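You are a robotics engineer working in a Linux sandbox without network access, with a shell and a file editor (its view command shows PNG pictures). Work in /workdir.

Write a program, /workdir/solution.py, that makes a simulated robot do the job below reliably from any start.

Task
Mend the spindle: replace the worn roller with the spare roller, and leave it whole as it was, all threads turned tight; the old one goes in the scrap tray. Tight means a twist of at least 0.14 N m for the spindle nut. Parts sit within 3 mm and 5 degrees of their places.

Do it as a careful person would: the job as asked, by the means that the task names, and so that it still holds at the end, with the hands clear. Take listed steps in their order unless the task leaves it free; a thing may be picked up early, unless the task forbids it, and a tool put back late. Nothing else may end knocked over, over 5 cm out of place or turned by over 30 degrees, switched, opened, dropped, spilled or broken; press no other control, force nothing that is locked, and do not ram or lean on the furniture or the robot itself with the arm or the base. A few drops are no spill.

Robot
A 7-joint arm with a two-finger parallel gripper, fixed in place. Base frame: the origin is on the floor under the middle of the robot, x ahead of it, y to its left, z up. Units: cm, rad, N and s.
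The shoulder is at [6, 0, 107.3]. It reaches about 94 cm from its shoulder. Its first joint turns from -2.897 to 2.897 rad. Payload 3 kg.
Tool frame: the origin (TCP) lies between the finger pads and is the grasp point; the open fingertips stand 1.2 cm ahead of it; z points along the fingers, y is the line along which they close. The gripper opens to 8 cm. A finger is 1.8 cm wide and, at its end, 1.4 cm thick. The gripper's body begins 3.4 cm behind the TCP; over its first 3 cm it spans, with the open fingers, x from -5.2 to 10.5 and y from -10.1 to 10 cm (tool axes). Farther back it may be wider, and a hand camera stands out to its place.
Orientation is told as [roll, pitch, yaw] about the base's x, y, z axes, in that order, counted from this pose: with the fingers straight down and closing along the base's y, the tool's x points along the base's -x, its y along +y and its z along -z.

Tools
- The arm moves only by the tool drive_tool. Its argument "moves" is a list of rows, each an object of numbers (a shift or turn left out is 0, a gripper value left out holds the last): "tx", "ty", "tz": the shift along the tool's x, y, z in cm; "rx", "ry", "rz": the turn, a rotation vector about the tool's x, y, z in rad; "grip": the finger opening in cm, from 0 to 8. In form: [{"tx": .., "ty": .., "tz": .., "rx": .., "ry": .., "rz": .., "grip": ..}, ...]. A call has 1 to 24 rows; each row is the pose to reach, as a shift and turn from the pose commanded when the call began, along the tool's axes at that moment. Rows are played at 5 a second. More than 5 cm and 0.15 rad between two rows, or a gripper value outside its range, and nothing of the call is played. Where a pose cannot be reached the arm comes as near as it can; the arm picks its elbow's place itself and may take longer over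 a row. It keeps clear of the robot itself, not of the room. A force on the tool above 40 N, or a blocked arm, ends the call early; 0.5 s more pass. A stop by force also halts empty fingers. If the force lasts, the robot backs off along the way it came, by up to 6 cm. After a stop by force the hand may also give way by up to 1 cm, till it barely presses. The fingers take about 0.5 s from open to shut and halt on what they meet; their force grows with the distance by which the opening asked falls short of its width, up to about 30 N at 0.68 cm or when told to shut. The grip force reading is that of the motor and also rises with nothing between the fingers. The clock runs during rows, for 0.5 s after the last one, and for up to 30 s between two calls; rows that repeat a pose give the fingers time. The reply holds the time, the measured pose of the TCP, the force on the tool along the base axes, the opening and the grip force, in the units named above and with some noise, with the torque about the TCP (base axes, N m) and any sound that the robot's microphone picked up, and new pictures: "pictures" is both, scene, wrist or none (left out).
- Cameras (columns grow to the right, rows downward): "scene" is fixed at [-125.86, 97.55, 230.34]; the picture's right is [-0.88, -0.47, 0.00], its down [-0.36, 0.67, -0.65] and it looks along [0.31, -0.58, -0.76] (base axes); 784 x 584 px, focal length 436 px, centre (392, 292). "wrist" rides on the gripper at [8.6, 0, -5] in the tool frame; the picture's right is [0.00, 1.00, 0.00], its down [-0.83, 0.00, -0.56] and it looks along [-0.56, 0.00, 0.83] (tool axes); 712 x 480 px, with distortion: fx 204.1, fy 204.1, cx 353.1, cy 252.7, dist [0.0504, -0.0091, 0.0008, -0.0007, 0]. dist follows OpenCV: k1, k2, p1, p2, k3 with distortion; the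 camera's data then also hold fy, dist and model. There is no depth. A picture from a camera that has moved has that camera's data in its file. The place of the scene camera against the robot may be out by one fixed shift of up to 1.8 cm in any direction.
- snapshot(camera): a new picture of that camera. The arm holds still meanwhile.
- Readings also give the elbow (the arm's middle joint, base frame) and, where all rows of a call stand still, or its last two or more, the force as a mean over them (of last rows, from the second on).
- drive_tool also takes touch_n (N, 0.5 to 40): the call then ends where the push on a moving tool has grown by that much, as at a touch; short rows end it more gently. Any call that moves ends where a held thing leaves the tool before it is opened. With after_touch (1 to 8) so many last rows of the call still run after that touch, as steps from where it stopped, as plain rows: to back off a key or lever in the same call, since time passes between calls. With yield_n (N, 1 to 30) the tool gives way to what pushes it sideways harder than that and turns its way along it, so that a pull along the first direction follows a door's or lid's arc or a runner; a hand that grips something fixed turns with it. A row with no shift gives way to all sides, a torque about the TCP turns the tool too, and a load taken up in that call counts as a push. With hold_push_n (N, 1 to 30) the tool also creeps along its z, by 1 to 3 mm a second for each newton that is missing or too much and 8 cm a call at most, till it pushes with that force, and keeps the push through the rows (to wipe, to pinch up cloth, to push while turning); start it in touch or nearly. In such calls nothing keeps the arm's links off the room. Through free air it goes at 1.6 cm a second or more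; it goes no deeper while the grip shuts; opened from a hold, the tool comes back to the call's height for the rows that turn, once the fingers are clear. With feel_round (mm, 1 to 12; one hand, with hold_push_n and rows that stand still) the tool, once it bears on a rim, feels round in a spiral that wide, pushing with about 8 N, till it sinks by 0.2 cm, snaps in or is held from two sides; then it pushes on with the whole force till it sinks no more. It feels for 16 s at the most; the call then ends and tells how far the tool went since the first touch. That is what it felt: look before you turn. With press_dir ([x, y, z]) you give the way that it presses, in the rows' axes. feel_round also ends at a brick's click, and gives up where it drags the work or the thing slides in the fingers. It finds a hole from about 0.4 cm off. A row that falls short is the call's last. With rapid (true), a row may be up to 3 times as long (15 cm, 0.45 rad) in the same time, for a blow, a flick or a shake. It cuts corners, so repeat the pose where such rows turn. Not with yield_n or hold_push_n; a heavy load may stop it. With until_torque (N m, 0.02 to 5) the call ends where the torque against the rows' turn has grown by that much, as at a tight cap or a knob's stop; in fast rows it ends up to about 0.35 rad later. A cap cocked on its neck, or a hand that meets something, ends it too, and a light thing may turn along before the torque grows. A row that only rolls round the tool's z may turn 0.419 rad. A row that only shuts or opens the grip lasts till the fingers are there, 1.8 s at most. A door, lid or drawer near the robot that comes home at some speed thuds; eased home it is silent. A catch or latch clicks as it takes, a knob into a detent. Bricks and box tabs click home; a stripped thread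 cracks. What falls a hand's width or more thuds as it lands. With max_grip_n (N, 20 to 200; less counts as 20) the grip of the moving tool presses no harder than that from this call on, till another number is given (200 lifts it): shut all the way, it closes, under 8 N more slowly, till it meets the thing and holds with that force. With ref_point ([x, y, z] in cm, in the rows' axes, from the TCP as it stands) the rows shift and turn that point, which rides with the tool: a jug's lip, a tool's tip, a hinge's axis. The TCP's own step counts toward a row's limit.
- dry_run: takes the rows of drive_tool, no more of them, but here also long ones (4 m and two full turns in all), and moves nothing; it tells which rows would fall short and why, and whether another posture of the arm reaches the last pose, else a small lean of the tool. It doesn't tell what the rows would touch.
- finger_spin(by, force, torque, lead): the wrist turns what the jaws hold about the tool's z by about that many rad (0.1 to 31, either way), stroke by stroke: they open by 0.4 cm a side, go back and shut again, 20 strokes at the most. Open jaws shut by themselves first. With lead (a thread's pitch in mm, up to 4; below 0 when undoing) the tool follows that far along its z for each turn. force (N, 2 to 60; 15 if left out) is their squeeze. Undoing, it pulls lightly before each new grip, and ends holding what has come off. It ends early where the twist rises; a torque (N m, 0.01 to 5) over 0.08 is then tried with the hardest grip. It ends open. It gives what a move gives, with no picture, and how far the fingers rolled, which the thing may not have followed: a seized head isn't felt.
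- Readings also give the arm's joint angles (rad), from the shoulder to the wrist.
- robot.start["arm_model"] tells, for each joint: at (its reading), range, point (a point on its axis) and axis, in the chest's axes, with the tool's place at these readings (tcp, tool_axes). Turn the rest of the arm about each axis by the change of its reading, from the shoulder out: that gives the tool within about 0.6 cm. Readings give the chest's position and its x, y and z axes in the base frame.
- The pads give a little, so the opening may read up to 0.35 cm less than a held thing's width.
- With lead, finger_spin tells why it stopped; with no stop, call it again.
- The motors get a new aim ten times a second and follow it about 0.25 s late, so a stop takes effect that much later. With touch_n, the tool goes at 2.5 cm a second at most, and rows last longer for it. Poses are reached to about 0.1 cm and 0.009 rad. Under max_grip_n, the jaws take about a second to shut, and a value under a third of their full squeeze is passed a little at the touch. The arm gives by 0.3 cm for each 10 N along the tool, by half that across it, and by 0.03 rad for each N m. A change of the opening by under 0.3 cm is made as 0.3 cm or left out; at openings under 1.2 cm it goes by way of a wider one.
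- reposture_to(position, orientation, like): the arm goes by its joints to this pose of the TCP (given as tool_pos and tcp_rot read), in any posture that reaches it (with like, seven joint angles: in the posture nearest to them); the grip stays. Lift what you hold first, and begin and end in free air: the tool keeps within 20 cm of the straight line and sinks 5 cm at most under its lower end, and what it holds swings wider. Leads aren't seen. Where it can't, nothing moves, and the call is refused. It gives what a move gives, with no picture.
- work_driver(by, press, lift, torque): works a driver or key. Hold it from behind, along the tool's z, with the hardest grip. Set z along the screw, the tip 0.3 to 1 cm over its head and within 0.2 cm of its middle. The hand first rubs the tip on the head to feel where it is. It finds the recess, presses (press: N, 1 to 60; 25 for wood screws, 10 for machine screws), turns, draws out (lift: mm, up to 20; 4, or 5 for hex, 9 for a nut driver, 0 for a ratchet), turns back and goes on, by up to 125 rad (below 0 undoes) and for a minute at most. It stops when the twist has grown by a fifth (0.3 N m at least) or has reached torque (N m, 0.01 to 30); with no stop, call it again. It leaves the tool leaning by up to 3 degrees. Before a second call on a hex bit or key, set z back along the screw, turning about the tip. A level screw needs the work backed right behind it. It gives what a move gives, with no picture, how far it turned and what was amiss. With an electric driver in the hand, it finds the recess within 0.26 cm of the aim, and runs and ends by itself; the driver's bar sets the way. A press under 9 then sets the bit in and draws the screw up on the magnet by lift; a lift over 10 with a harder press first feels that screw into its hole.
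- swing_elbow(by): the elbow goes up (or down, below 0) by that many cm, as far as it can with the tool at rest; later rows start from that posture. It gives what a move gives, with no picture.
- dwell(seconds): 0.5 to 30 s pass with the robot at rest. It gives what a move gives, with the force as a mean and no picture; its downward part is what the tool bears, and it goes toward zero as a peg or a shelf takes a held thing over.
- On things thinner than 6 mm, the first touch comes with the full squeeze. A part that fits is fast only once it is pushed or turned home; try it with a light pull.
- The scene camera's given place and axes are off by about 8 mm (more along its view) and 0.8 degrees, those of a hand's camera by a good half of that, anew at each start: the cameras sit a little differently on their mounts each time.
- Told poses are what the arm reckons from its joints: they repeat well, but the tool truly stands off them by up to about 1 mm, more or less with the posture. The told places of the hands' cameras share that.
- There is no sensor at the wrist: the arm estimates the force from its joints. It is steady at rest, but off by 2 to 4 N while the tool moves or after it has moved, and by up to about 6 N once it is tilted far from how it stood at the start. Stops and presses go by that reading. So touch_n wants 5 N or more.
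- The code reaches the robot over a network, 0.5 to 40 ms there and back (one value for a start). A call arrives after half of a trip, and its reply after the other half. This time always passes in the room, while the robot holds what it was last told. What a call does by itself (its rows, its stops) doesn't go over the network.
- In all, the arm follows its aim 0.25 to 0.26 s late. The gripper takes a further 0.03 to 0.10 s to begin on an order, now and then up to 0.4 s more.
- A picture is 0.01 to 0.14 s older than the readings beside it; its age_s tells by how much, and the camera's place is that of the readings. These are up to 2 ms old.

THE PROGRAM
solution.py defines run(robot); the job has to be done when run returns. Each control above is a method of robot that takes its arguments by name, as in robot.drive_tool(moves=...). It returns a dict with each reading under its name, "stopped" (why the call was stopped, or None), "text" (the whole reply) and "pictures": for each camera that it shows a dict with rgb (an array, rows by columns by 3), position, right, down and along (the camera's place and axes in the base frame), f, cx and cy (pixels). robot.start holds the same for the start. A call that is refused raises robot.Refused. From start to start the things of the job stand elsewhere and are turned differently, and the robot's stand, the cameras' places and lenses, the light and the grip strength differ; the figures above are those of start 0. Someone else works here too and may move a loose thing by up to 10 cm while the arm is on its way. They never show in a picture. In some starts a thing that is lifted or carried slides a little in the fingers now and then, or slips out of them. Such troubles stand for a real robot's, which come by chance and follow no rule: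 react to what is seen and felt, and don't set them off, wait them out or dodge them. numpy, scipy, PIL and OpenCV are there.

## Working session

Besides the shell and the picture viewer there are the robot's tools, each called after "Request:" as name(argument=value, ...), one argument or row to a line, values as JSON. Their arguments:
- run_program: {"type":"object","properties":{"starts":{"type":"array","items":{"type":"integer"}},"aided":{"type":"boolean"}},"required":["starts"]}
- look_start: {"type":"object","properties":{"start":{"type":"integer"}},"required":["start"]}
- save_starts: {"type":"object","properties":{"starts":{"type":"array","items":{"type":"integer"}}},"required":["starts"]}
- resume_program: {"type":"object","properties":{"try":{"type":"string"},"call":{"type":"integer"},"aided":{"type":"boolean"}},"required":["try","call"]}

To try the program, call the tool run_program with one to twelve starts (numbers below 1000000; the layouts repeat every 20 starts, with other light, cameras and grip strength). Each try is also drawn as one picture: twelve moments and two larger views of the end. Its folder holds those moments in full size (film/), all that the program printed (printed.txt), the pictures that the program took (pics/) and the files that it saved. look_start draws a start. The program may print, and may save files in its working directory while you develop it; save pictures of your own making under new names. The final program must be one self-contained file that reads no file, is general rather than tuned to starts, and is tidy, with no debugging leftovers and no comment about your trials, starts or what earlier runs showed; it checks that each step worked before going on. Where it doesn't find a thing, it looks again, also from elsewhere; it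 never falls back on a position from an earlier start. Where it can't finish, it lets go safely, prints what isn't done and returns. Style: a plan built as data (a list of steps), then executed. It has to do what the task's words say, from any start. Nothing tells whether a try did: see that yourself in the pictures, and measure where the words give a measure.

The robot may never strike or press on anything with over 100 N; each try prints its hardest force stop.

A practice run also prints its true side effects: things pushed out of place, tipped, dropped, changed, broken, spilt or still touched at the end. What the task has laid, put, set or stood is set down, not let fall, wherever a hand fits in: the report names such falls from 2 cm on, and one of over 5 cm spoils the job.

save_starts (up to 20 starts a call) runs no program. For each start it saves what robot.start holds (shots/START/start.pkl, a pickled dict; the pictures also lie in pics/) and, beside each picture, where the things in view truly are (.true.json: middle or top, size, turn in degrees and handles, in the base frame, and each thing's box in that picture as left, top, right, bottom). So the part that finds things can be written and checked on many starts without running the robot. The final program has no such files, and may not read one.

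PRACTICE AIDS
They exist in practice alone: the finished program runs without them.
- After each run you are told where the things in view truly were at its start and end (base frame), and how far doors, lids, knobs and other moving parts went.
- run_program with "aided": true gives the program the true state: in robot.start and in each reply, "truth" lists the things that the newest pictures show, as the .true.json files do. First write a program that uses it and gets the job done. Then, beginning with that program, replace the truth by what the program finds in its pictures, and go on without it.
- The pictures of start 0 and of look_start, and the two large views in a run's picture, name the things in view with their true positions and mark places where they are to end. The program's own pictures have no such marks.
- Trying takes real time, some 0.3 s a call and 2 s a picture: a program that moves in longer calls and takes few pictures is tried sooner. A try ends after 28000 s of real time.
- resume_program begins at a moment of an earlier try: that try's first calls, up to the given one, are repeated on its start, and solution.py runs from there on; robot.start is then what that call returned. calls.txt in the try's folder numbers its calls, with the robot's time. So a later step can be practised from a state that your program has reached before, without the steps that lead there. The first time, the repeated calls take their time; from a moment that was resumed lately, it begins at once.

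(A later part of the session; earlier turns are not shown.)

```bash
cd /workdir; sed -n 1,400p dev/f_job.py
```

```text
# ------------------------------------------------------------------------------------- the job

WORK_HEADING = -1.05  # the hand's heading at the spindle, less the spindle's bearing
OVERVIEW = np.array([-0.9, -0.3, 0.3, 0.9])  # bearings, less the spindle's, that show all the bench within reach
TILTS = (-0.45, 0.87)  # how far the hand can tilt at the bench
TIGHT = 0.28  # N m, twice the least twist that is asked for
PAD_GIVE = 0.08
# Heading less bearing, tilt, and place (ahead, left, up) from the nut's top.
FAR_VIEWS = [(-3.14, 0.0, (2, 0, 12)), (-1.9, 0.3, (-2, -5, 11))]
NEAR_VIEWS = [(-4.5, 0.0, (0, 0, 4)), (-3.4, 0.0, (-4, 5, 3.5)), (-2.3, 0.0, (0, -6, 3.5)),
              (-1.05, 0.0, (0, 0, 3)), (-0.5, 0.6, (-3, 6, 5)), (-1.6, SLANT, (-4, -5, 4)),
              (-1.05, SLANT, (-2, 0, 3.5)), (-1.05, 0.6, (-6, 0, 12))]


def opening_for(name):
    return 2 * SHAPES[name].radius + 1.2


def proper_grip(name, foot, heading):
    """The tool's pose for a standing part, in the grip in which it goes onto the shaft."""
    tilt, lift = GRIPS[name]
    rot = attitude(heading, tilt)
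    return foot + lift * UP - rot @ pad_point(tilt), rot


def crowding(room):
    """The cost of a pose that leaves this much room round the hand."""
    return 3 * max(2.5 - room, 0)


@dataclass(frozen=True)
class Hold:
    """How a part is taken."""
    place: Place
    tilt: float  # the hand's tilt for carrying it and setting it down
    width: float
    proper: bool = False  # whether it can go onto the shaft or into the tray in this grip


class Guess:
    """The odds of where, beside the place aimed at, a held part's bore lines up with the shaft."""

    def __init__(self):
        self.shifts = grid(span(0.6, 0.02), span(0.6, 0.02), [0.0])
        self.odds = (1 + (apart(self.shifts, 0 * UP) / 0.12) ** 2) ** -2.0

    def best(self):
        return self.shifts[np.argmax(ndimage.gaussian_filter(self.odds.reshape(61, 61), 2))]

    def missed(self, shift, least, most):
        """Takes in a try that was off by between `least` and `most`."""
        off = apart(self.shifts, shift)
        self.odds *= np.clip(0.5 + np.minimum(off - least, most - off) / 0.06, 0.04, 1)


class Job:
    """The robot's skills at this bench, and what it knows while it works."""

    def __init__(self, robot):
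        self.robot = robot
        self.arm = Arm(robot)
        self.chain = self.arm.chain
        eye, axes = told_pose(robot.start["pictures"]["wrist"])
        self.tool = ((self.arm.pos - eye) @ axes, axes.T @ self.arm.rot)
        self.mount = np.zeros(6)
        self.scene = None
        self.overview = {}  # pictures of the bench as it was, by their bearings
        self.heading = 0.0
        self.held = None
        self.hold = None
        self.shunned = []  # spots where a part was looked for in vain
        self.awkward = []  # spots from which it came in a makeshift grip
        self.blocked = []  # poses of the tool in which something went wrong
        self.nut_height = None
        self.nut_tight = False

    def look(self):
        picture = self.robot.snapshot(camera="wrist")["pictures"]["wrist"]
        load = self.held and (self.scene.middle(self.held), 1.35 * SHAPES[self.held].radius)
        return View(picture, self.mount, self.tool, self.arm.opening, load)

    # Getting to know the bench

    def lookout(self, bearing):
        """A pose in which the hand camera overlooks the bench in one direction."""
        return self.chain.shoulder + 48 * compass(bearing) + 9 * UP, attitude(bearing + np.pi, -0.15)

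    def look_out(self, bearing):
        with suppress(Trouble):
            self.arm.reposture(*self.lookout(bearing))
        return self.look()

    def come_forward(self):
        """Brings the arm to the front; from behind the robot's mast it is stretched and lifted over that."""
        arm, bearing = self.arm, np.clip(self.chain.bearing(self.arm.pos), -1.0, 1.0)
        upright = np.array([bearing / 2, -0.7, 0.0, 0.9, 0.0, 1.4, bearing / 2])
        goal = self.chain.solve(*self.lookout(bearing))
        for bend in (None, 0.9, 0.6, 1.2):
            detour = [np.r_[arm.joints[:3], bend, arm.joints[4:]], upright] if bend else []
            for joints in (*detour, goal):
                arm.take_posture(joints)
            if np.abs(arm.joints - goal).max() < 0.3:
                return
        raise Trouble("the arm does not get past the robot's mast")

    def sweep(self):
        """Looks round until three pictures agree on where the spindle stands."""
        views = []

        def look_toward(bearing):
            views.append(self.look_out(bearing))
            return find_spindle(views[-5:], self.chain.shoulder)

        bearings = self.chain.bearing(self.arm.pos) + 0.45 * np.array([0, 1, -1, 2, -2, 3, -3, 4, -4])
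        for bearing in bearings[np.abs(bearings) < SWEEP]:
            top, count = look_toward(bearing)
            for beside in (0.0, 0.3, -0.3):
                if 0 < count < 3:
                    top, count = look_toward(self.chain.bearing(top) + beside)
            if count >= 3:
                return [view for view in views if spindle_score(view, top[None])[0] > 0.2], top
        raise Trouble("the spindle was not found")

    def circle(self, top, stations, aside, go):
        """Pictures of the nut from these stations, all turned round it by `aside`."""
        for heading, tilt, offset in stations:
            heading += self.chain.bearing(top) + aside
            pos, rot = top + turn(UP * heading) @ offset, attitude(heading, tilt)
            if self.chain.reaches(pos, rot):
                go(pos, rot)
                yield self.look()

    def survey(self):
        """Finds the spindle, trues the camera on its nut and maps the bench."""
        views, top = self.sweep()
        self.mount, top, _ = calibrate(views, top, 2.0)
        self.overview = {bearing: self.look_out(bearing)
                         for bearing in np.unique(np.clip(self.chain.bearing(top) + OVERVIEW, -SWEEP, SWEEP))}
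        self.arm.reposture(*self.lookout(self.chain.bearing(top)))
        for stations, go in ((FAR_VIEWS, self.arm.reposture), (NEAR_VIEWS, self.arm.move)):
            for aside in (0.0, -0.3, 0.2):
                views += self.circle(top, stations, aside, go)
                self.mount, top, count = calibrate(views, top, 1.3)
                note('calibrated', top, count, len(views), self.mount)
                if count >= 0.6 * len(views):
                    break
            else:
                raise Trouble("the pictures do not agree on the spindle's nut")
        self.heading = self.chain.bearing(top) + WORK_HEADING
        for view in self.overview.values():
            view.set_mount(self.mount)
        self.scene = scene = Scene([*views, *self.overview.values()], top, self.chain.bearing(top))
        scene.spot_tray(views[-2:], scene.base, 32)
        score, place = scene.spot_part("spare roller", views[-5:], scene.base, 32, [UP])
        note('spare', score, place and place.foot, 'tray', scene.tray)
        if score > SEEN:
            scene.parts["spare roller"] = place
        self.nut_height = self.feel_nut()

    def feel_nut(self):
        """The height of the nut's top, from a touch with the shut fingers."""
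        arm, top = self.arm, self.scene.top
        self.travel(top, attitude(self.heading), grip=0.0)
        touched = arm.set_height(top[2] + 2.4, touch=BUMP) or arm.set_height(top[2] + 0.5, step=0.1, touch=TOUCH)
        height = arm.pos[2] - FINGERTIP[2]
        note('felt', height, top)
        self.rise()
        if not touched:
            raise Trouble("the nut is not where it should be")
        return height

    def find_things(self):
        """Looks again, from elsewhere, for what the survey did not show."""
        scene = self.scene
        if scene.tray is None and not any(scene.spot_tray([view], scene.base, 36)
                                          for view in self.vantages(scene.base)):
            raise Trouble("the tray was not found")
        if scene.parts["spare roller"].site == "lost":
            self.search("spare roller")

    # Getting about

    def cruise_height(self, rot):
        """The tool's height at which it and its load pass over the spindle."""
        hang = max(self.standoff(rot)[2], 1.4) if self.held else 2.5
        return self.scene.top[2] + 1.4 + hang

    def rise(self):
        """Goes straight up till the hand and its load are clear of the spindle's top."""
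        height = self.cruise_height(self.arm.aim_rot)
        if self.arm.pos[2] < height - 0.5:
            self.arm.set_height(height, step=1.2 if self.held else 3.0)

    def routes(self, goal, rot):
        """Lists of poses that lead to a pose. A load is not turned over the spindle if that can be helped."""
        start, first, top = self.arm.aim_pos, self.arm.aim_rot, self.scene.top
        if self.held and np.linalg.norm(turn_vector(first.T @ rot)) > 0.3 and apart(start, goal) > 8:
            way = 7 * (goal - start) / apart(start, goal)
            if apart(start, top) < 3:
                yield [(start + way, first), (goal, rot)]
            elif apart(goal, top) < 3:
                yield [(goal - way, rot), (goal, rot)]
        yield [(goal, rot)]
        for nearer in (0, 5, 10, 15):
            for point in (start, goal):
                via = level(point, max(start[2], goal[2])) - nearer * compass(self.chain.bearing(point))
                yield [(via, first), (via, rot), (goal, rot)]

    def travel(self, pos, rot, grip=None):
        """Goes over the spindle's top to the point above `pos`."""
        arm = self.arm
        self.rise()
        above = level(pos, self.cruise_height(rot))
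        if not self.held and abs(arm.joints[2]) > 0.25 and self.chain.reaches(above + 6 * UP, rot):
            arm.set_height(above[2] + 6)
            arm.reposture(above + 6 * UP, rot)
        routes = (route for route in self.routes(above, rot)
                  if self.chain.passes([(arm.aim_pos, arm.aim_rot), *route]))
        for pose in next(routes, [(above, rot)]):
            arm.move(*pose, step=2.0 if self.held else 3.0, grip=grip)

    def descend(self, pos, rot=None, step=1.0):
        """Makes a move that ends at the first unexpected touch."""
        if self.arm.move(pos, rot, step, touch=BUMP):
            raise Trouble("something is in the way")

    def approach(self, name, pos, rot):
        """Goes down to a pose from above; aside at the present height only if that is short and clear."""
        arm, hand = self.arm, hand_points(opening_for(name))
        above = level(pos, max(arm.aim_pos[2], pos[2]))
        path = self.chain.path((arm.aim_pos, arm.aim_rot), (above, rot), 0.5)
        if len(path) > 4 or any(self.scene.gap(point + hand @ axes.T, name) < 0.2 for point, axes in path):
            self.travel(pos, rot)
        else:
            arm.move(above, rot)
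        self.descend(pos, step=2.0)

    def strain(self, name, pos, rot, limit=np.inf):
        """What a pose of the tool costs for lack of room; infinite if it is ruled out or passes the limit."""
        hand = pos + hand_points(opening_for(name)) @ rot.T
        cost = sum(10 * (np.abs(rot - axes).max() < 0.4) + 3 * (rot[:, 1] @ axes[:, 1]) ** 2
                   for point, axes in self.blocked if apart(pos, point) < 3)
        cost += 10 * self.scene.clutter(hand)
        room = self.scene.gap(hand, name)
        if room < 0.3 or cost + crowding(room) >= limit:
            return np.inf
        joints = self.chain.solve(pos, rot)
        if joints is None or self.chain.solve(level(pos, self.scene.top[2] + 4.5), rot) is None:
            return np.inf
        centres, radii = self.chain.bulk(joints)
        room = min(room, self.scene.gap(centres, name, radii) - 1.0)
        cost += crowding(room) + 10 * max(0.45 - joints[5], 0) + 5 * max(1.0 - joints[3], 0)
        return cost if room > 0.3 else np.inf

    def choose(self, name, options, later=None):
        """The best of (cost, position, attitude, ...); `later` gives for each a pose that should have room too."""
        least, best = np.inf, None
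        for cost, *option in sorted(options, key=lambda option: option[0]):
            if cost >= least:
                break
            strain = self.strain(name, *option[:2], least - cost)
            if later and cost + strain < least:
                strain = max(strain, min(self.strain(name, *later(*option)), 15))
            if cost + strain < least:
                least, best = cost + strain, option
        if best is None:
            raise NoRoom(f"there is no room for the hand at the {name}")
        note('choose', name, least, best[0], self.chain.wound(*best[:2]), np.arccos(min(-best[1][2,2],1)), [(h.tilt,h.width,h.proper) for h in best[2:] if isinstance(h,Hold)])
        return best

    def attitudes(self, point, tilt, step=0.2):
        """Attitudes at a point, each with a cost for turning away from the heading used at the spindle."""
        return [(0.8 * abs(wound - WORK_HEADING), attitude(self.chain.bearing(point) + wound, tilt))
                for wound in np.arange(-5.25, 0.3, step)]

    # Keeping track of things

    def refresh(self, view):
        """Follows the tray and the parts on the bench, which somebody may have moved."""
        scene = self.scene
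        if scene.in_sight(view, scene.tray):
            scene.spot_tray([view], scene.tray, 14)
        for name in scene.loose(None):
            place, middle = scene.parts[name], scene.middle(name)
            around = middle + grid([-1.5, 1.5], [-1.5, 1.5], [0.0])
            if place.site == "bench" and place.upright and not place.unsure and scene.in_sight(view, around).all() \
                    and scene.refit(name, view, 0.6)[0] < 0.8 * SEEN:
                score, place = scene.spot_part(name, [view], middle, 12, [UP])
                note('missing', name, score, place and place.foot)
                if score > 1.2 * SEEN:
                    scene.parts[name] = place

    def vantages(self, centre, rings=(11, 21)):
        """Pictures from above: from three sides of a point, and then from rings round the spindle."""
        points = [centre + 6 * compass(self.heading + angle) for angle in (np.pi, 1.2, -1.2)]
        points += [self.scene.base + radius * compass(self.heading + angle + radius / 8)
                   for radius in rings for angle in np.arange(5) * 0.4 * np.pi]
        for point in points:
            for heading, tilt in ((WORK_HEADING, 0.6), (-np.pi, 0.0)):
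                rot = attitude(self.chain.bearing(point) + heading, tilt)
                pos = level(point, self.cruise_height(rot)) - 4 * compass(heading_of(rot))
                if self.scene.gap(pos + hand_points(8) @ rot.T, None) > 1.5 and self.chain.solve(pos, rot) is not None:
                    self.travel(pos, rot, grip=8.0)
                    yield self.look()
                    break

    def search(self, name):
        """Looks for a part: on the spindle, near its last place, where the bench has changed, and all round."""
        scene, last = self.scene, self.scene.parts[name].foot
        if apart(last, scene.top) < 3 and last[2] > scene.base[2] + 4 and self.found_on_spindle(name):
            return
        views, best = [], (0.0, None)
        for view in self.vantages(last):
            views.append(view)
            if len(views) >= 3:
                found = scene.spot_part(name, views[-3:], last, 42, [UP, *LYING], self.shunned)
                best = max(best, found, key=lambda item: item[0])
                note('search', name, found[0], found[1] and found[1].foot, found[1] and found[1].axis)
                if best[0] > max(0.36 - 0.025 * len(views), 0.18):
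                    return scene.record_fall(name, best[1], views[-3:])
                if len(views) == 3 and self.found_astray(name):
                    return
        raise Trouble(f"the {name} was not found")

    def found_astray(self, name):
        """Takes the overview anew, and looks closely at whatever has turned up in it."""
        scene = self.scene
        self.withdraw()
        pairs = [(before, self.look_out(bearing)) for bearing, before in self.overview.items()]
        for spot in scene.novelties(pairs, self.chain):
            views = list(self.vantages(spot, ()))
            if views:
                score, place = scene.spot_part(name, views, spot, NEARBY, [UP, *LYING], self.shunned)
                note('astray', name, spot, len(views), score, place and place.foot, place and place.axis)
                if score > 0.85 * SEEN:
                    scene.record_fall(name, place, views)
                    return True
        return False

    def found_on_spindle(self, name):
        """Looks for a part on its seat, on the shaft's shoulder and on its end. If in doubt, feels for it."""
        scene, shape = self.scene, SHAPES[name]
        self.travel(scene.top + compass(self.heading), attitude(self.heading), grip=6.0)
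        view = self.look()
        perches = [(SEATS[name], 0.15), (SHAFT_SHOULDER, 0.15), (NUT_CAUGHT, 0.8)]
        scores = [climb(lambda feet: part_score([view], shape, feet), scene.top + height * UP, FLAT, reach, 0.05)[1]
                  for height, reach in perches]
        note('on spindle', name, scores)
        clear = max(scores) > CLEAR
        height = perches[np.argmax(scores)][0] if clear else SEATS[name]
        scene.parts[name] = replace(scene.parts[name], site="spindle", foot=scene.top + height * UP, axis=UP)
        if not clear:
            self.reach_down_shaft(name)
            if not self.pinch(2 * shape.radius):
                scene.parts[name] = replace(scene.parts[name], site="lost")
            note('pinch', name, self.arm.opening)
            self.arm.fingers(opening_for(name))
        return scene.parts[name].site == "spindle"

    def confirm(self, name):
        """Takes a close look at a loose part, and marks it as lost if it is not there."""
        scene, view = self.scene, self.look()
        before = scene.parts[name]
        unsure = before.unsure or not before.upright
        score, place = scene.refit(name, view, 1.2)
        if unsure or SEEN < score < 1.5 * SEEN:
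            score, place = scene.refit_fallen(name, view)
        note('close', name, score, place.foot - before.foot, place.axis)
        if score < (0.7 if unsure else 1.0) * SEEN:
            self.shunned.append(before.foot)
            place = replace(before, site="lost")
        scene.parts[name] = place
        return place.site != "lost"

    # Taking hold

    def pinch(self, width):
        """Shuts the fingers and tells whether they halt on something of this width."""
        self.arm.fingers(0.0)
        note('closed', width, self.arm.opening, self.arm.reply['grasp_force'], self.arm.reply['wrist_force'], self.arm.joints)
        return abs(self.arm.opening + PAD_GIVE - width) < 0.35

    def close_on(self, name, hold):
        """Grips a part and works out how it sits in the fingers."""
        arm, place = self.arm, hold.place
        if not self.pinch(hold.width):
            arm.fingers(opening_for(name))
            self.scene.parts[name] = replace(place, site="lost")
            raise Trouble(f"the fingers missed the {name}")
        self.held, self.hold, arm.held_width = name, hold, arm.opening
        axis, half = place.axis @ arm.rot, SHAPES[name].height / 2
        middle = ((place.foot - arm.pos) @ arm.rot + half * axis) * [1, 0, 1]
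        self.scene.parts[name] = Place("hand", middle - half * axis, axis)

    def spindle_grip(self, name):
        """The tool's pose for a part on the spindle."""
        return proper_grip(name, self.scene.parts[name].foot, self.heading)
```

```bash
cd /workdir; sed -n 400,800p dev/f_job.py
```

```text
    def reach_down_shaft(self, name):
        """Puts the open fingers round a part on the spindle."""
        pos, rot = self.spindle_grip(name)
        self.travel(pos, rot, grip=opening_for(name))
        self.refresh(self.look())
        self.descend(pos + 0.6 * UP)
        self.arm.settle(pos, rot)

    def take_off(self, name):
        """Takes a part off the spindle; the nut is unscrewed."""
        arm, scene = self.arm, self.scene
        self.reach_down_shaft(name)
        if name == "nut":
            self.unscrew()
        else:
            place = scene.parts[name]
            centred = place.foot[2] < scene.top[2] + SHAFT_SHOULDER + 0.1
            self.close_on(name, Hold(place, GRIPS[name][0], 2 * SHAPES[name].radius, centred))
        if arm.set_height(self.cruise_height(arm.aim_rot), step=0.5, touch=20.0):
            raise Trouble(f"the {name} sticks on the shaft")

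    def grips(self, name):
        """Ways to grip a loose part, as (cost, position, attitude, hold)."""
        return self.grips_standing(name) if abs(self.scene.parts[name].axis[2]) > 0.93 else self.grips_lying(name)

    def grips_standing(self, name):
        """The part's proper grip, and others for tight spots. One that is upside down is to be laid on its side."""
        place, shape = self.scene.parts[name], SHAPES[name]
        floor, width = self.scene.middle(name) - shape.height / 2 * UP, 2 * shape.radius
        kinds = [(0, *GRIPS[name], pad_point(GRIPS[name][0]))]
        kinds += [(7 + 10 * higher, tilt, max(shape.height - 1.5, 0.25) + higher,
                   FINGERTIP if shape.height > 2 else pad_point(tilt))
                  for tilt in (SLANT, 0.4, 0.0, TILTS[0]) for higher in (0.0, 0.4)]
        for cost, tilt, lift, offset in kinds:
            hold = Hold(place, tilt, width, cost == 0 and place.axis[2] > 0.999)
            if not place.upright:
                hold = Hold(place, TILTS[tilt < 0], width)
                cost += 100 * max(1.2 - abs(hold.tilt - tilt), 0)
            attitudes = self.attitudes(floor, tilt, 0.1)
            if place.heading is not None:
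                attitudes.append((-2, attitude(place.heading, tilt)))
            for more, rot in attitudes:
                yield cost + more, floor + lift * UP - rot @ offset, rot, hold

    def grips_lying(self, name):
        """Grips across a lying part, to tilt it upright, and on its ends, to get it out of a tight spot."""
        place, shape, middle = self.scene.parts[name], SHAPES[name], self.scene.middle(name)
        along = np.arctan2(place.axis[1], place.axis[0])
        lies = [place] if shape.neck else [place, place.flipped(shape)]
        for tilt, heading, depth in grid([TILTS[0], -0.2, 0.0, 0.4, SLANT], [along, along + np.pi], [1.75, 2.2]):
            cost, back = 10 * (depth - 1.75) + abs(tilt), max(depth - shape.radius, 0.0)
            rot = attitude(heading, tilt)
            for lie in lies:
                wanted = tilt + np.arctan2(lie.axis @ compass(heading), lie.axis[2])
                hold = Hold(lie, np.clip(wanted, *TILTS), 2 * shape.radius)
                yield cost + 10 * abs(wanted - hold.tilt), middle - back * rot[:, 2], rot, hold
            if abs(place.axis[2]) < 0.3:
                rot = attitude(heading + np.pi / 2, tilt)
                yield cost + 13, middle - back * rot[:, 2], rot, Hold(place, tilt, shape.height - shape.neck / 2)

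    def pick(self, name):
        """Takes a part from the bench, after a look from high up and one from close by."""
        arm, scene = self.arm, self.scene
        self.travel(*self.choose(name, self.grips(name))[:2], grip=opening_for(name))
        self.refresh(self.look())
        pos, rot, _ = self.choose(name, self.grips(name))
        scene.parts[name] = replace(scene.parts[name], heading=heading_of(rot))
        self.approach(name, pos + (1.2 + max(SHAPES[name].height, 2.5 * (not scene.parts[name].upright))) * UP, rot)
        if self.confirm(name):
            pos, rot, hold = self.choose(name, self.grips(name))
            self.approach(name, pos + 0.4 * UP, rot)
            arm.settle(pos, rot)
            self.close_on(name, hold)
            self.rise()

    # Letting go

    def release(self, place):
        """Opens the fingers; the part is at `place` from then on."""
        name, self.held = self.held, None
        self.scene.parts[name] = place
        self.arm.fingers(opening_for(name))

    def standoff(self, rot):
        """From a spot on the floor to the tool, when the held part or else a fingertip is about to touch it."""
        grip, shape = self.scene.parts[self.held], SHAPES[self.held]
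        axis = rot @ grip.axis
        offset = shape.resting_height(axis) * UP - axis * shape.height / 2 - rot @ grip.foot
        lowest = (offset + rot @ FINGERTIP)[2] - 0.9 * abs(rot[2, 0])
        return offset + max(0.15 - lowest, 0.0) * UP

    def set_down(self, pos, rot):
        """Lowers the held part until it touches, lets go, and looks how it rests there."""
        arm, scene, name = self.arm, self.scene, self.held
        self.descend(pos + 1.8 * UP, rot, step=2.0)
        if not arm.set_height(pos[2] - 1.0, step=0.15, touch=TOUCH):
            raise Trouble("there is nothing to set the part on")
        note('set down', self.held, arm.pos - pos, arm.reply['wrist_force'])
        spot = scene.floor(arm.pos + arm.rot @ scene.middle(name))
        askew = (rot @ scene.parts[name].axis)[2] < 0.98
        self.release(Place(scene.site_at(spot), spot, UP, heading_of(rot), askew))
        arm.set_height(arm.pos[2] + 1.2 + SHAPES[name].height + 1.5 * askew, step=1.5)
        if self.confirm(name):
            # Seen from straight above, the nut's two ends look alike.
            scene.parts[name] = replace(scene.parts[name], unsure=bool(SHAPES[name].neck and self.hold.tilt))

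    def park(self):
        """Sets the held part on a free spot where its proper grip has room, after a look whether it is still free."""
        name, scene, tried = self.held, self.scene, None
        if not self.hold.proper:
            self.awkward.append(self.hold.place.foot)
        ways = [(cost, self.standoff(rot), rot) for cost, rot in self.attitudes(scene.base, self.hold.tilt)]
        for _ in range(4):
            options = [(cost + more, spot + offset, rot, spot)
                       for cost, spot in scene.parking(name, self.awkward) for more, offset, rot in ways]
            pos, rot, _ = self.choose(name, options, lambda _, axes, spot: proper_grip(name, spot, heading_of(axes)))
            if tried is not None and apart(pos, tried) < 0.01:
                break
            self.travel(pos, rot)
            self.refresh(self.look())
            tried = pos
        self.set_down(pos, rot)

    def scrap(self):
        """Sets the held part in the tray, with a look at the tray from high up and one from closer by."""
        scene, name = self.scene, self.held
        for height in (None, 16, 9, 9):
            pos, rot = self.choose(name, [
                (cost + apart(shift, 0 * UP), scene.floor(scene.tray + shift) + self.standoff(rot), rot)
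                for cost, rot in self.attitudes(scene.tray, 0.8 * self.hold.tilt)
                for shift in grid([-1.5, 0, 1.5], [-1.5, 0, 1.5], [0])])
            carrying = attitude(heading_of(rot), self.hold.tilt)
            self.approach(name, level(pos, pos[2] + height if height else self.cruise_height(carrying)), carrying)
            view, before = self.look(), scene.tray
            if not scene.spot_tray([view], before, 14):
                raise Trouble("the tray is not to be seen")
            if height == 9 and apart(before, scene.tray) < 0.8:
                return self.set_down(pos, rot)
        raise Trouble("the tray does not stay in its place")

    # Work at the shaft

    def over_shaft(self, height, shift=0.0):
        """The tool's place that has the held part's foot on the shaft's axis, at a height from the top."""
        return self.scene.top + height * UP + shift - self.arm.aim_rot @ self.scene.parts[self.held].foot

    def foot_height(self):
        """The held part's height, counted from the top of the tight nut."""
        return (self.arm.pos + self.arm.rot @ self.scene.parts[self.held].foot - self.scene.top)[2]

    def peck(self, rot, shift, start, end, step):
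        """Lowers the held part beside the shaft's axis; gives the shift it had and the height of a touch."""
        arm = self.arm
        if self.foot_height() < start - 0.1:
            arm.set_height(self.over_shaft(start)[2])
        above = self.scene.top + start * UP - rot @ self.scene.parts[self.held].foot
        arm.settle(above + shift, rot, within=0.025)
        shift = (arm.pos - above) * [1, 1, 0]
        touched = arm.set_height(above[2] + end - start, step=step, touch=TOUCH)
        note('peck', self.held, shift, touched, self.foot_height(), arm.reply['wrist_force'], arm.joints[2])
        return shift, self.foot_height() if touched else None

    def thread_on(self, rot):
        """Feels the held part over the shaft's end and past its shoulder."""
        guess, start = Guess(), SHAFT_END + 0.9
        for _ in range(14):
            shift, height = self.peck(rot, guess.best(), start, SHAFT_SHOULDER - 0.7, 0.15)
            if height is None:
                return
            guess.missed(shift, *((0.15, np.inf) if height > SHAFT_END - 0.4 else (0.055, 0.25)))
            start = height + 0.3
        raise Trouble(f"the {self.held} does not go onto the shaft")

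    def fit(self):
        """Slides the held part down the shaft onto its seat; the nut is screwed on."""
        arm, name = self.arm, self.held
        rot = attitude(self.heading, self.hold.tilt)
        self.travel(self.scene.top - rot @ self.scene.parts[name].foot, rot)
        if name == "nut":
            return self.screw_on(rot)
        self.thread_on(rot)
        seat = self.over_shaft(SEATS[name])[2]
        if self.foot_height() > SEATS[name] + 0.9:
            arm.set_height(seat + 0.8, step=0.5, touch=BUMP)
        arm.set_height(seat - 0.6, step=0.15, touch=TOUCH)
        note('seated', name, self.foot_height() - SEATS[name], arm.reply['wrist_force'])
        if self.foot_height() > SEATS[name] + 1.0:
            raise Trouble(f"the {name} sticks on the shaft")
        self.release(Place("spindle", self.scene.seat(name), UP))
        self.found_on_spindle(name)

    def nut_on_thread(self):
        """Whether the held nut stays put under a light pull."""
        arm, low = self.arm, self.arm.pos[2]
        arm.set_height(low + 0.7, step=0.1, touch=12.0)
        stays = arm.pos[2] < low + 0.3
        note('pull', stays, arm.pos[2] - low, arm.reply['wrist_force'])
        if stays:
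            arm.set_height(low)
        return stays

    def spin(self, by, **limits):
        """One run of the wrist on the nut; gives why it stopped and how far the fingers rolled."""
        arm, scene = self.arm, self.scene
        arm.settle(*self.spindle_grip("nut"))
        arm.call("finger_spin", by=float(by), lead=np.copysign(PITCH, by), force=30.0, **limits)
        rolled = abs(arm.reply.get("fingers rolled", 0.0))
        height = scene.parts["nut"].foot[2] - scene.top[2] - np.sign(by) * rolled * PITCH / (20 * np.pi)
        scene.parts["nut"] = Place("spindle", scene.top + np.clip(height, SEATS["nut"], NUT_CAUGHT) * UP, UP)
        note('spin', by, rolled, height, arm.pos - scene.top, arm.reply['stopped'])
        return arm.reply["stopped"] or "", rolled

    def unscrew(self):
        """Spins the nut up its thread until a light pull takes it along."""
        arm, scene = self.arm, self.scene
        self.nut_tight = False
        for by in (20, 20, 14) + (4,) * 15:
            place = scene.parts["nut"]
            self.close_on("nut", Hold(place, 0.0, 2 * SHAPES["nut"].radius))
            if not self.nut_on_thread():
                return
            self.release(place)
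            if "come off" in self.spin(-by)[0]:
                foot = arm.pos - (FINGERTIP[2] + GRIPS["nut"][1]) * UP
                scene.parts["nut"] = Place("spindle", foot, UP)
            else:
                arm.settle(*self.spindle_grip("nut"))
        raise Trouble("the nut does not come off")

    def first_turn(self):
        """Turns the nut onto the thread without letting go of it."""
        arm = self.arm
        axis = arm.pos + arm.rot @ self.scene.parts["nut"].foot
        pos, rot = arm.pos - 0.12 * UP, arm.rot
        path = [(axis + turn(-UP * angle) @ (pos - axis) - UP * angle * PITCH / (20 * np.pi),
                 turn(-UP * angle) @ rot) for angle in np.arange(33) * 0.13]
        arm.play(path[:17])
        arm.play(path[17:])
        note('first turn', self.foot_height(), arm.reply['wrist_force'], arm.reply['wrist_torque'], arm.joints)

    def start_nut(self, rot):
        """Feels for the place where the nut sinks below the shaft's flat end, and starts it there."""
        guess = Guess()
        _, flat = self.peck(rot, 0.45 * rot[:, 1], SHAFT_END + 0.9, SHAFT_END - 0.9, 0.1)
        for _ in range(10 if flat is not None else 0):
            shift, height = self.peck(rot, guess.best(), flat + 0.25, flat - 0.9, 0.1)
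            if height is None:
                break
            flat = max(flat, height)
            if height < flat - 0.16:
                self.first_turn()
                if self.nut_on_thread():
                    return
            guess.missed(shift, *((0.07, 0.22) if height < flat - 0.06 else (0.14, np.inf)))
        raise Trouble("the nut does not catch the thread")

    def screw_on(self, rot):
        """Screws the nut down until the twist is there at once, and feels whether it is as low as it was."""
        scene = self.scene
        self.start_nut(rot)
        self.release(Place("spindle", scene.top + NUT_CAUGHT * UP, UP))
        for _ in range(8):
            stopped, rolled = self.spin(20, torque=TIGHT)
            if "nothing" in stopped:
                scene.parts["nut"] = replace(scene.parts["nut"], site="lost")
                raise Trouble("the nut left the shaft")
            if "twist" in stopped and rolled < 1.0:
                self.nut_tight = abs(self.feel_nut() - self.nut_height) < 0.2
                break
        if not self.nut_tight:
            raise Trouble("the nut does not pull tight on its seat")

    # The steps of the plan

    def settled(self, name):
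        """Whether a part rests as it should at its present site."""
        place = self.scene.parts[name]
        if place.site == "spindle":
            return self.nut_tight if name == "nut" else \
                not place.unsure and place.foot[2] < self.scene.seat(name)[2] + 0.3
        return not place.unsure if place.site == "tray" else place.upright

    def advance(self, name, site):
        """Takes a part one stage nearer to a site."""
        now = self.scene.parts[name].site
        if now == "lost":
            self.search(name)
        elif now == "spindle":
            self.take_off(name)
        elif now != "hand":
            self.pick(name)
        elif site == "bench" or not self.hold.proper:
            self.park()
        elif site == "tray":
            self.scrap()
        else:
            self.fit()

    def bring(self, name, site):
        """Brings a part to a site from wherever it is, and again if it gets lost on the way."""
        scene, troubles = self.scene, []
        self.shunned, self.awkward, self.blocked = [], [], []
        for _ in range(40):
            place = scene.parts[name]
            if place.site == site and self.settled(name):
                return
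            try:
                self.advance(name, site)
            except Slipped:
                note('SLIP', name, self.arm.pos)
                self.release(Place("lost", self.arm.pos + self.arm.rot @ scene.parts[name].foot, UP, unsure=True))
            except Trouble as trouble:
                note('TROUBLE', name, trouble)
                self.blocked.append((self.arm.pos, self.arm.rot))
                place = scene.parts[name]
                if isinstance(trouble, NoRoom) and place.site == site == "tray":
                    return
                if isinstance(trouble, NoRoom) and place.site != "hand":
                    self.shunned.append(place.foot)
                    scene.parts[name] = replace(place, site="lost")
                troubles.append(str(trouble))
                if troubles.count(str(trouble)) > 4:
                    raise
                if self.held:
                    self.hold = replace(self.hold, proper=False)
        raise Trouble(f"the {name} did not get to the {site}")

    def check_tray(self):
        """Looks whether the worn roller is still in the tray, and puts it back if not."""
        scene, name = self.scene, "worn roller"
        view = next(self.vantages(scene.tray), None)
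        if view is not None and scene.spot_tray([view], scene.tray, 14):
            score, place = scene.refit(name, view, 1.2)
            note('tray check', score, scene.past_tray(place.foot))
            scene.parts[name] = replace(place, site=scene.site_at(place.foot) if score > 0.7 * SEEN else "lost")
            if scene.parts[name].site == "lost":
                self.search(name)
        if scene.parts[name].site != "tray":
            self.bring(name, "tray")

    def withdraw(self):
        self.rise()
        self.arm.set_height(self.scene.top[2] + 12)

    def let_go(self):
        """Frees the hand after a step has failed."""
        if self.scene is None:
            return
        for action in (lambda: self.held and self.bring(self.held, "bench"),
                       lambda: self.held and self.arm.set_height(self.scene.base[2], step=0.5, touch=TOUCH),
                       lambda: self.held and self.release(self.hold.place),
                       self.withdraw):
            with suppress(Trouble, self.robot.Refused):
                action()


Step = namedtuple("Step", "words action arguments", defaults=[()])

PLAN = [
    Step("bring the arm to the front", Job.come_forward),
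    Step("survey the bench", Job.survey),
    Step("find the tray and the spare roller", Job.find_things),
    Step("unscrew the nut", Job.bring, ("nut", "bench")),
    Step("take off the bush", Job.bring, ("bush", "bench")),
    Step("take off the collar", Job.bring, ("collar", "bench")),
    Step("take off the upper roller", Job.bring, ("upper roller", "bench")),
    Step("take off the spacer", Job.bring, ("spacer", "bench")),
    Step("put the worn roller in the tray", Job.bring, ("worn roller", "tray")),
    Step("fit the spare roller", Job.bring, ("spare roller", "spindle")),
    Step("put back the spacer", Job.bring, ("spacer", "spindle")),
    Step("put back the upper roller", Job.bring, ("upper roller", "spindle")),
    Step("put back the collar", Job.bring, ("collar", "spindle")),
    Step("put back the bush", Job.bring, ("bush", "spindle")),
    Step("screw the nut tight", Job.bring, ("nut", "spindle")),
    Step("check the tray", Job.check_tray),
    Step("take the hand away", Job.withdraw),
]


def run(robot):
    job = Job(robot)
    for index, step in enumerate(PLAN):
        try:
            step.action(job, *step.arguments)
        except (Trouble, robot.Refused) as trouble:
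            job.let_go()
            print(f"Stopped: {trouble}. Not done:", "; ".join(left.words for left in PLAN[index:]))
            return
    print("The spindle is mended.")
```

```bash
cd /workdir; cat dev/b_view.py dev/c_fit.py dev/d_find.py; cat dev/z_debug.py
```

```text
# -------------------------------------------------------------------------------- the pictures

def told_pose(picture):
    axes = np.column_stack([picture["right"], picture["down"], picture["along"]])
    return np.array(picture["position"], float), Rotation.from_matrix(axes).as_matrix()


class View:
    """A picture of the hand camera.

    `mount` holds the shift and turn that correct the camera's told pose, `tool` the tool's pose in
    the told camera frame, and `load` the centre (tool frame) and radius of a ball round a held part.
    """

    def __init__(self, picture, mount, tool, opening, load=None):
        self.told_pos, self.told_rot = told_pose(picture)
        self.tool_pos, self.tool_rot = self.told_pos + self.told_rot @ tool[0], self.told_rot @ tool[1]
        self.opening, self.load = opening, load
        self.focal = np.array([picture["f"], picture.get("fy", picture["f"])])
        self.centre = np.array([picture["cx"], picture["cy"]]) - 0.5
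        self.lens = np.array(picture.get("dist", np.zeros(5)), float)
        rgb = np.asarray(picture["rgb"])[..., :3].astype(np.float32)
        self.log = np.log(rgb + 0.2 * np.median(rgb) + 4).astype(np.float32)
        self.grey = np.median(self.log, axis=(0, 1))
        self.set_mount(mount)

    @cached_property
    def slope(self):
        smooth = cv2.GaussianBlur(self.log, (0, 0), 0.7)
        return [cv2.Scharr(smooth, -1, 1 - i, i) / 32 for i in (0, 1)]

    def set_mount(self, mount):
        self.mount = mount
        self.pos = self.told_pos + self.told_rot @ mount[:3]
        self.rot = self.told_rot @ turn(mount[3:])

    def project(self, points):
        """The pixels at which points of the base frame show."""
        local = (points - self.pos) @ self.rot
        x, y = np.moveaxis(local[..., :2] / np.maximum(local[..., 2:], 1e-3), -1, 0)
        k1, k2, p1, p2, k3 = self.lens
        r2 = np.minimum(x * x + y * y, 4.5)
        gain = 1 + r2 * (k1 + r2 * (k2 + r2 * k3))
        return np.stack([x * gain + 2 * p1 * x * y + p2 * (r2 + 2 * x * x),
                         y * gain + 2 * p2 * x * y + p1 * (r2 + 2 * y * y)], -1) * self.focal + self.centre

    def inside(self, pixels, border=3):
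        size = np.array(self.log.shape[1::-1])
        return np.all((pixels > border) & (pixels < size - 1 - border), axis=-1)

    def hidden(self, points):
        """Whether the hand or its load stands between the camera and these points."""
        eye = (self.pos - self.tool_pos) @ self.tool_rot
        sight = (points - self.tool_pos) @ self.tool_rot - eye
        share = (1.05 - eye[0]) / np.minimum(sight[..., 0], -1e-3)
        y, z = np.abs(eye[1] + share * sight[..., 1]), eye[2] + share * sight[..., 2]
        inner = self.opening / 2 - 0.1 - (self.opening / 2) * 0.2 * (share < 0.8)
        finger = (y > inner) & (y < self.opening / 2 + 1.7 + np.maximum(-z, 0) * 1.2) & (z < 1.45)
        hidden = (share < 1) & (finger | (z < -2.8))
        if self.load is not None:
            aside = np.linalg.norm(np.cross(sight, self.load[0] - eye), axis=-1)
            hidden |= aside < self.load[1] * np.linalg.norm(sight, axis=-1)
        return hidden

    @staticmethod
    def sample(image, pixels):
        flat = np.clip(pixels, -9, 9999).reshape(-1, 2).astype(np.float32)
        padded = np.vstack([flat, np.zeros((-len(flat) % 1024, 2), np.float32)]).reshape(-1, 1024, 2)
        values = cv2.remap(image, padded, None, cv2.INTER_CUBIC, borderMode=cv2.BORDER_REPLICATE)
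        return values.reshape(-1, *image.shape[2:])[:len(flat)].reshape(*pixels.shape[:-1], *image.shape[2:])

    def colour(self, points):
        """The logarithms of red, green and blue where these points show."""
        return self.sample(self.log, self.project(points))


def outline(view, shape, feet, axis):
    """Points, tangents and shares of the edges that a part shows, for many feet at once."""
    feet, length = feet + shape.neck * axis, shape.height - shape.neck
    eye = view.pos - feet
    rise = np.sum(eye * axis, -1, keepdims=True)
    near = eye - rise * axis
    away = np.linalg.norm(near, axis=-1, keepdims=True) + 1e-6
    near = near / away
    side = np.cross(axis, near)
    limb = np.arccos(np.minimum(shape.radius / away, 1.0))
    one = np.ones_like(limb)
    top, base = rise > length, rise < 0
    whole, half = np.arange(-11.5, 12) / 12, np.arange(-4.5, 5) / 5
    arcs = [(shape.radius, length * ~base, np.where(top | base, np.pi, limb) * whole, 1.0),
            (shape.bore, np.where(base, -shape.neck, length), np.pi * (top | base) * whole[::2], 2.0),
            (shape.radius, length * base, limb * half, 0.7)]
    if shape.neck:
        arcs.append((NECK_RADIUS, -shape.neck, np.where(base, np.pi, limb * ~top) * whole[::2], 1.5))
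    points, tangents = [], []
    for radius, height, angles, share in arcs:
        cos, sin = np.cos(angles)[..., None], np.sin(angles)[..., None]
        points.append((feet + height * axis)[:, None] + radius * (cos * near[:, None] + sin * side[:, None]))
        tangents.append(share * radius * (angles[:, 1] - angles[:, 0])[:, None, None]
                        * (cos * side[:, None] - sin * near[:, None]))
    for sign in (-1, 1):
        rim = feet + shape.radius * (np.cos(limb) * near + sign * np.sin(limb) * side)
        points.append(rim[:, None] + (np.arange(0.5, 5) / 5 * length)[:, None] * (one * axis)[:, None])
        tangents.append(np.repeat(((limb > 0) * axis)[:, None] * length / 5, 5, axis=1))
    return np.concatenate(points, 1), np.concatenate(tangents, 1)


def edge_score(view, shape, feet, axis=UP, all_round=False):
    """How well the picture's edges run along a part's outline: about 0 for none, 1 for all.

    With `all_round`, the direction that fits worst counts for half, so that no straight edge passes.
    """
    points, tangents = outline(view, shape, feet, axis)
    pixels = view.project(points)
    along = (view.project(points + 0.01 * tangents) - pixels) * 100
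    length = np.linalg.norm(along, axis=-1)
    along /= length[..., None] + 1e-9
    gx, gy = (view.sample(slope, pixels) for slope in view.slope)
    across = np.linalg.norm(gx * along[..., 1:] - gy * along[..., :1], axis=-1)
    astray = np.linalg.norm(gx * along[..., :1] + gy * along[..., 1:], axis=-1)
    strength = (across - astray) / (across + astray + 0.12)
    weight = length * view.inside(pixels) * ~view.hidden(points)
    found, wanted = 1.2 * weight * strength, weight + 0.2 * length + 1e-9
    score = found.sum(1) / wanted.sum(1)
    if not all_round:
        return score
    shares = np.square(np.square(along @ np.array([[1, 0.71, 0, -0.71], [0, 0.71, 1, 0.71]])))
    worst = np.min(np.einsum("ij,ijk->ik", found, shares) / (np.einsum("ij,ijk->ik", wanted, shares) + 1e-9), 1)
    return (score + worst) / 2


def climb(score, start, ways, reach, step, finest=0.01):
    """The best point on a grid round `start`, refined on finer and finer grids."""
    ways = np.atleast_2d(ways)
    while True:
        points = start + grid(*[span(r, step) for r in np.broadcast_to(reach, len(ways))]) @ ways
        scores = np.concatenate([score(points[i:i + 4000]) for i in range(0, len(points), 4000)])
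        start = points[np.argmax(scores)]
        if step <= finest:
            return start, scores.max()
        reach, step = 1.5 * step, step / 2


def brightness(colour):
    return colour.mean(-1)


def warmth(colour):
    return (colour[..., 0] + colour[..., 1]) / 2 - colour[..., 2]


def redness(colour):
    return colour[..., 0] - (colour[..., 1] + colour[..., 2]) / 2


def spindle_score(view, tops):
    """How much the picture looks like the whole spindle, with its nut's top at these points."""
    near = (view.pos - tops) * [1, 1, 0]
    near /= np.linalg.norm(near, axis=1, keepdims=True) + 1e-6
    side = np.cross(UP, near)
    places = np.array([(0.9, 0, -0.3), (1.6, 0, -5.5), (1.6, 0, -10.2), (1.6, 0, -14.7), (3.2, 0, -19.3),
                       (0, 3.2, -5.3), (0, -3.2, -5.3), (0, 3.2, 0), (0, -3.2, 0)])
    points = tops[:, None] + places[:, :1] * near[:, None] + places[:, 1:2] * side[:, None] + places[:, 2:] * UP
    pixels = view.project(points)
    nut, upper, worn, lower, plate, left, right, *beside = view.sample(view.log, pixels).swapaxes(0, 1)
    cues = [(warmth(nut) - np.maximum(*map(warmth, beside))) / 0.4,
            (np.minimum(brightness(left), brightness(right)) - brightness(upper)) / 0.4,
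            brightness(worn - upper) / 0.4, brightness(worn - lower) / 0.4,
            (plate[:, 2] - plate[:, 0] - worn[:, 2] + worn[:, 0]) / 0.25]
    cues = np.tanh(cues)
    seen = view.inside(pixels[:, :5]).all(1) & ~view.hidden(points[:, :5]).any(1)
    return seen * ((cues.mean(0) + cues.min(0)) / 2 - 0.25)


def find_spindle(views, shoulder):
    """The likeliest place of the nut's top, and the number of pictures that agree on it."""
    tops = grid(span(90, 0.8), span(90, 0.8), [0.0])
    tops = tops[(apart(tops, 0 * UP) > 35) & (apart(tops, 0 * UP) < 90)] + level(shoulder, 0)

    def score(points):
        return sum(spindle_score(view, points) for view in views)

    found = []
    for z in np.arange(78, 106, 1.5):
        scores = score(tops + z * UP)
        found.append((scores.max(), tops[np.argmax(scores)] + z * UP))
    found.sort(key=lambda item: -item[0])
    top, _ = max((climb(score, top, np.eye(3), 1.5, 0.3, 0.3) for _, top in found[:5]), key=lambda item: item[1])
    return top, sum(spindle_score(view, top[None])[0] > 0.25 for view in views)


def calibrate(views, top, reach):
    """The camera's true mount and the nut's top, from the nut's outline in several pictures."""
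    nut, mount = SHAPES["nut"], views[0].mount
    for window, loss in ((reach, "soft_l1"), (0.3, "cauchy")):
        marks = []
        for view in views:
            view.set_mount(mount)
            across = np.linalg.svd((top - view.pos)[None])[2][1:]
            foot, score = climb(lambda feet: edge_score(view, nut, feet), top - nut.height * UP,
                                across, window, 0.07, 0.005)
            if score > 0.25 and view.inside(view.project(foot), 30):
                marks.append((view, view.project(foot + nut.height * UP)))

        def misses(guess):
            for view in views:
                view.set_mount(guess[:6])
            seen = [(view.project(guess[6:]) - pixel) / 0.4 for view, pixel in marks]
            return np.concatenate([*seen, guess[:3] / 0.6, guess[3:6] / 0.012, (guess[6:] - top) / 5])

        fit = least_squares(misses, np.r_[mount, top], loss=loss, x_scale=[1] * 3 + [0.05] * 3 + [1] * 3)
        mount, top = fit.x[:6], fit.x[6:]
    agreeing = np.linalg.norm(misses(fit.x)[:-9].reshape(-1, 2), axis=1) < 4
    return mount, top, int(agreeing.sum())


def agreed_slopes(views, points):
    """The colour gradients that the pictures agree on, for a grid of points in a plane; NaN if unseen."""
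    slopes = np.empty((*points.shape, 2, len(views)), np.float16)
    for index, view in enumerate(views):
        pixels = view.project(points)
        seen = view.inside(pixels) & ~view.hidden(points)
        image = np.where(seen[..., None], view.sample(view.log, pixels), np.nan)
        slopes[..., index] = np.stack(np.gradient(ndimage.gaussian_filter(image, (1, 1, 0)), axis=(0, 1)), -1)
    medians = []
    for row in slopes:
        row = np.sort(row.astype(np.float32))
        count = np.isfinite(row).sum(-1, keepdims=True)
        middle = np.take_along_axis(row, (count - [1, 0]) // 2, -1).mean(-1)
        medians.append(np.where(count[..., 0] >= 3, middle, np.nan))
    return np.array(medians)


def find_leaning(views, centre, offsets, slopes, bearing):
    """The plane (a point, its normal) of the leaflet that leans behind the spindle.

    Its foot is a straight edge on the bench, and the pictures agree on the print that rises from it.
    """
    angles, distances = bearing + span(1.3, 0.015), np.arange(6, 34, 0.5)
    lengths = []
    for angle in angles:
        across, along = np.linalg.norm(slopes @ turn(UP * angle)[:2, :2], axis=-2).T
        lengths.append(np.histogram(offsets @ compass(angle), distances,
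                                    weights=np.tanh(np.maximum(across - 3 * along, 0) / 0.03))[0])
    lengths = np.array(lengths)
    peaks = np.argwhere(lengths == ndimage.maximum_filter(lengths, (21, 9)))
    planes = []
    for i, j in sorted(peaks, key=lambda peak: -lengths[tuple(peak)])[:6]:
        foot, along = centre + distances[j] * compass(angles[i]), compass(angles[i] + np.pi / 2)
        up = np.cos(LEAFLET_LEAN) * compass(angles[i]) + np.sin(LEAFLET_LEAN) * UP
        points = foot + span(30, 0.4)[:, None, None] * along + np.arange(6, 22, 0.4)[:, None] * up
        planes.append((lengths[i, j] * np.nansum(agreed_slopes(views, points) ** 2), foot, np.cross(up, along)))
    return max(planes, key=lambda plane: plane[0])[1:]


def find_plate(views, base):
    """The yaw of the spindle's blue plate."""
    corners = grid([-1, 1], [-1, 1], [0])

    def score(yaws):
        turns, total = turn(yaws * UP), 0
        for sign, margin in ((2, [-0.3, -0.3, 0]), (-1, [-0.3, 0.3, 0]), (-1, [0.3, -0.3, 0])):
            points = base + PLATE[2] * UP + np.einsum("nij,kj->nki", turns, corners * (PLATE + margin))
            for view in views:
                colour = view.colour(points) - view.grey
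                seen = view.inside(view.project(points)) & ~view.hidden(points)
                total = total + sign * np.sum(seen * np.clip(colour[..., 2] - colour[..., 0], 0, 0.25), 1)
        return total

    return climb(score, np.zeros(1), [1.0], np.pi / 2, 0.02)[0][0]


def tray_score(view, poses, bench, in_sight):
    """How well a red box at these poses (x, y, 10 * yaw) covers the red in a picture."""
    edge = np.linspace(-0.8, 0.8, 6)
    ring = np.concatenate([grid(edge, [-1, 1]), grid([-1, 1], edge)]) * TRAY[:2]
    outward = np.concatenate([grid(0 * edge, [-1, 1]), grid([-1, 1], 0 * edge)])
    local = np.array([[np.column_stack([ring + outward * (gap - inset), np.full(len(ring), bench + z)])
                       for inset, z in ((0.0, TRAY[2]), (0.4, 0.0))] for gap in (-0.4, 0.4)])
    points = np.einsum("nij,abcj->nabci", turn(poses[:, 2:] / 10 * UP), local)
    points[..., :2] += poses[:, None, None, None, :2]
    red = np.clip((redness(view.colour(points) - view.grey) - 0.15) / 0.3, 0, 1)
    red = np.where(in_sight(view, points), red, 0.5)
    return red[:, 0].min(1).mean(1) - red[:, 1].min(1).mean(1)


def reddest_spot(views, centre, reach, in_sight):
    """The point near `centre` that has the most red round it."""
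    spots = centre + grid(span(reach, 1.0), span(reach, 1.0), [1.5])
    points = spots[:, None] + grid(span(3.6, 1.8), span(3.6, 1.8), [0.0])
    red = sum(np.mean(np.where(in_sight(view, points), redness(view.colour(points) - view.grey) > 0.3, 0.3), 1)
              for view in views)
    return spots[np.argmax(ndimage.uniform_filter(red.reshape(2 * round(reach) + 1, -1), 3))]


def colour_score(view, shape, feet, axis=UP):
    """Whether a part at these places has its proper colour: from -1 for no to 1 for yes."""
    middle = feet + axis * shape.height / 2
    ring = np.array([compass(angle) for angle in np.arange(12) * np.pi / 6])
    body = view.colour(middle[:, None] + ring * 0.8 * min(shape.radius, 0.55 * shape.height + 0.4))
    around = view.colour(middle[:, None] + ring * (shape.radius + shape.height / 2 + 0.8))
    colour = np.median(body, 1) - np.median(around, 1)
    warm, dark = np.tanh((warmth(colour) - 0.15) / 0.1), np.tanh((-brightness(colour) - 0.25) / 0.2)
    return {"brass": warm, "bronze": warm, "black": np.minimum(dark, -warm), "pale": -warm}[shape.colour]


def part_score(views, shape, feet, axis=UP, all_round=False):
    """How well a part fits at these places; of several pictures, two have to bear it out."""
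    scores = [edge_score(view, shape, feet, axis, all_round) + 0.1 * colour_score(view, shape, feet, axis)
              for view in views]
    return np.sort(scores, axis=0)[-2:][0]


# ---- development only
import pickle, traceback, time
LOG=[]; NOTES=open('notes.txt','w'); JOB=[None]; CALLS=[0]
def _fmt(x):
    if isinstance(x,(float,np.floating)): return f'{x:.3f}'
    if isinstance(x,(np.ndarray,list)) and len(x) and isinstance(x[0],(float,np.floating)): return '['+' '.join(f'{v:.2f}' for v in x)+']'
    return str(x)
def note(*a):
    t=JOB[0].arm.reply['time'] if JOB[0] else 0
    NOTES.write(f'c{CALLS[0]} p{len(LOG)-1} t{t:.0f} '+' '.join(map(_fmt,a))+'\n'); NOTES.flush()
def _look(self):
    o=self.robot.snapshot(camera='wrist'); CALLS[0]+=1; picture=o['pictures']['wrist']; p=dict(picture); p['rgb']=cv2.imencode('.png',p['rgb'])[1]
    LOG.append(dict(tag=traceback.extract_stack()[-2].name,pic=p,pos=self.arm.pos,rot=self.arm.rot,joints=self.arm.joints,opening=self.arm.opening,truth=o.get('truth'),mount=self.mount,tool=self.tool,held=self.held,
        parts=self.scene and {k:(v.site,v.foot,v.axis) for k,v in self.scene.parts.items()},top=self.scene and self.scene.top, tray=self.scene and (self.scene.tray,self.scene.tray_yaw),leaflet=self.scene and self.scene.leaflet))
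    load = self.held and (self.scene.middle(self.held), 1.35 * SHAPES[self.held].radius)
    return View(picture,self.mount,self.tool,self.arm.opening,load)
Job.look=_look
_init=Job.__init__
def _i(self,robot): _init(self,robot); JOB[0]=self
Job.__init__=_i
_call=Arm.call
def _c(self,control,**k):
    t=_call(self,control,**k); CALLS[0]+=1
    if 'heard' in t or 'sound' in t or (self.reply['stopped'] and 'as much as was asked' not in self.reply['stopped']): note('EVENT',control,self.reply['stopped'],self.pos,[l for l in t.split('\n') if 'heard' in l or 'sound' in l])
    return t
Arm.call=_c
_run=run
def run(robot):
    try: _run(robot)
    finally: pickle.dump(dict(log=LOG,start={k:v for k,v in robot.start.items() if k!='pictures'}),open('log.pkl','wb'))
```

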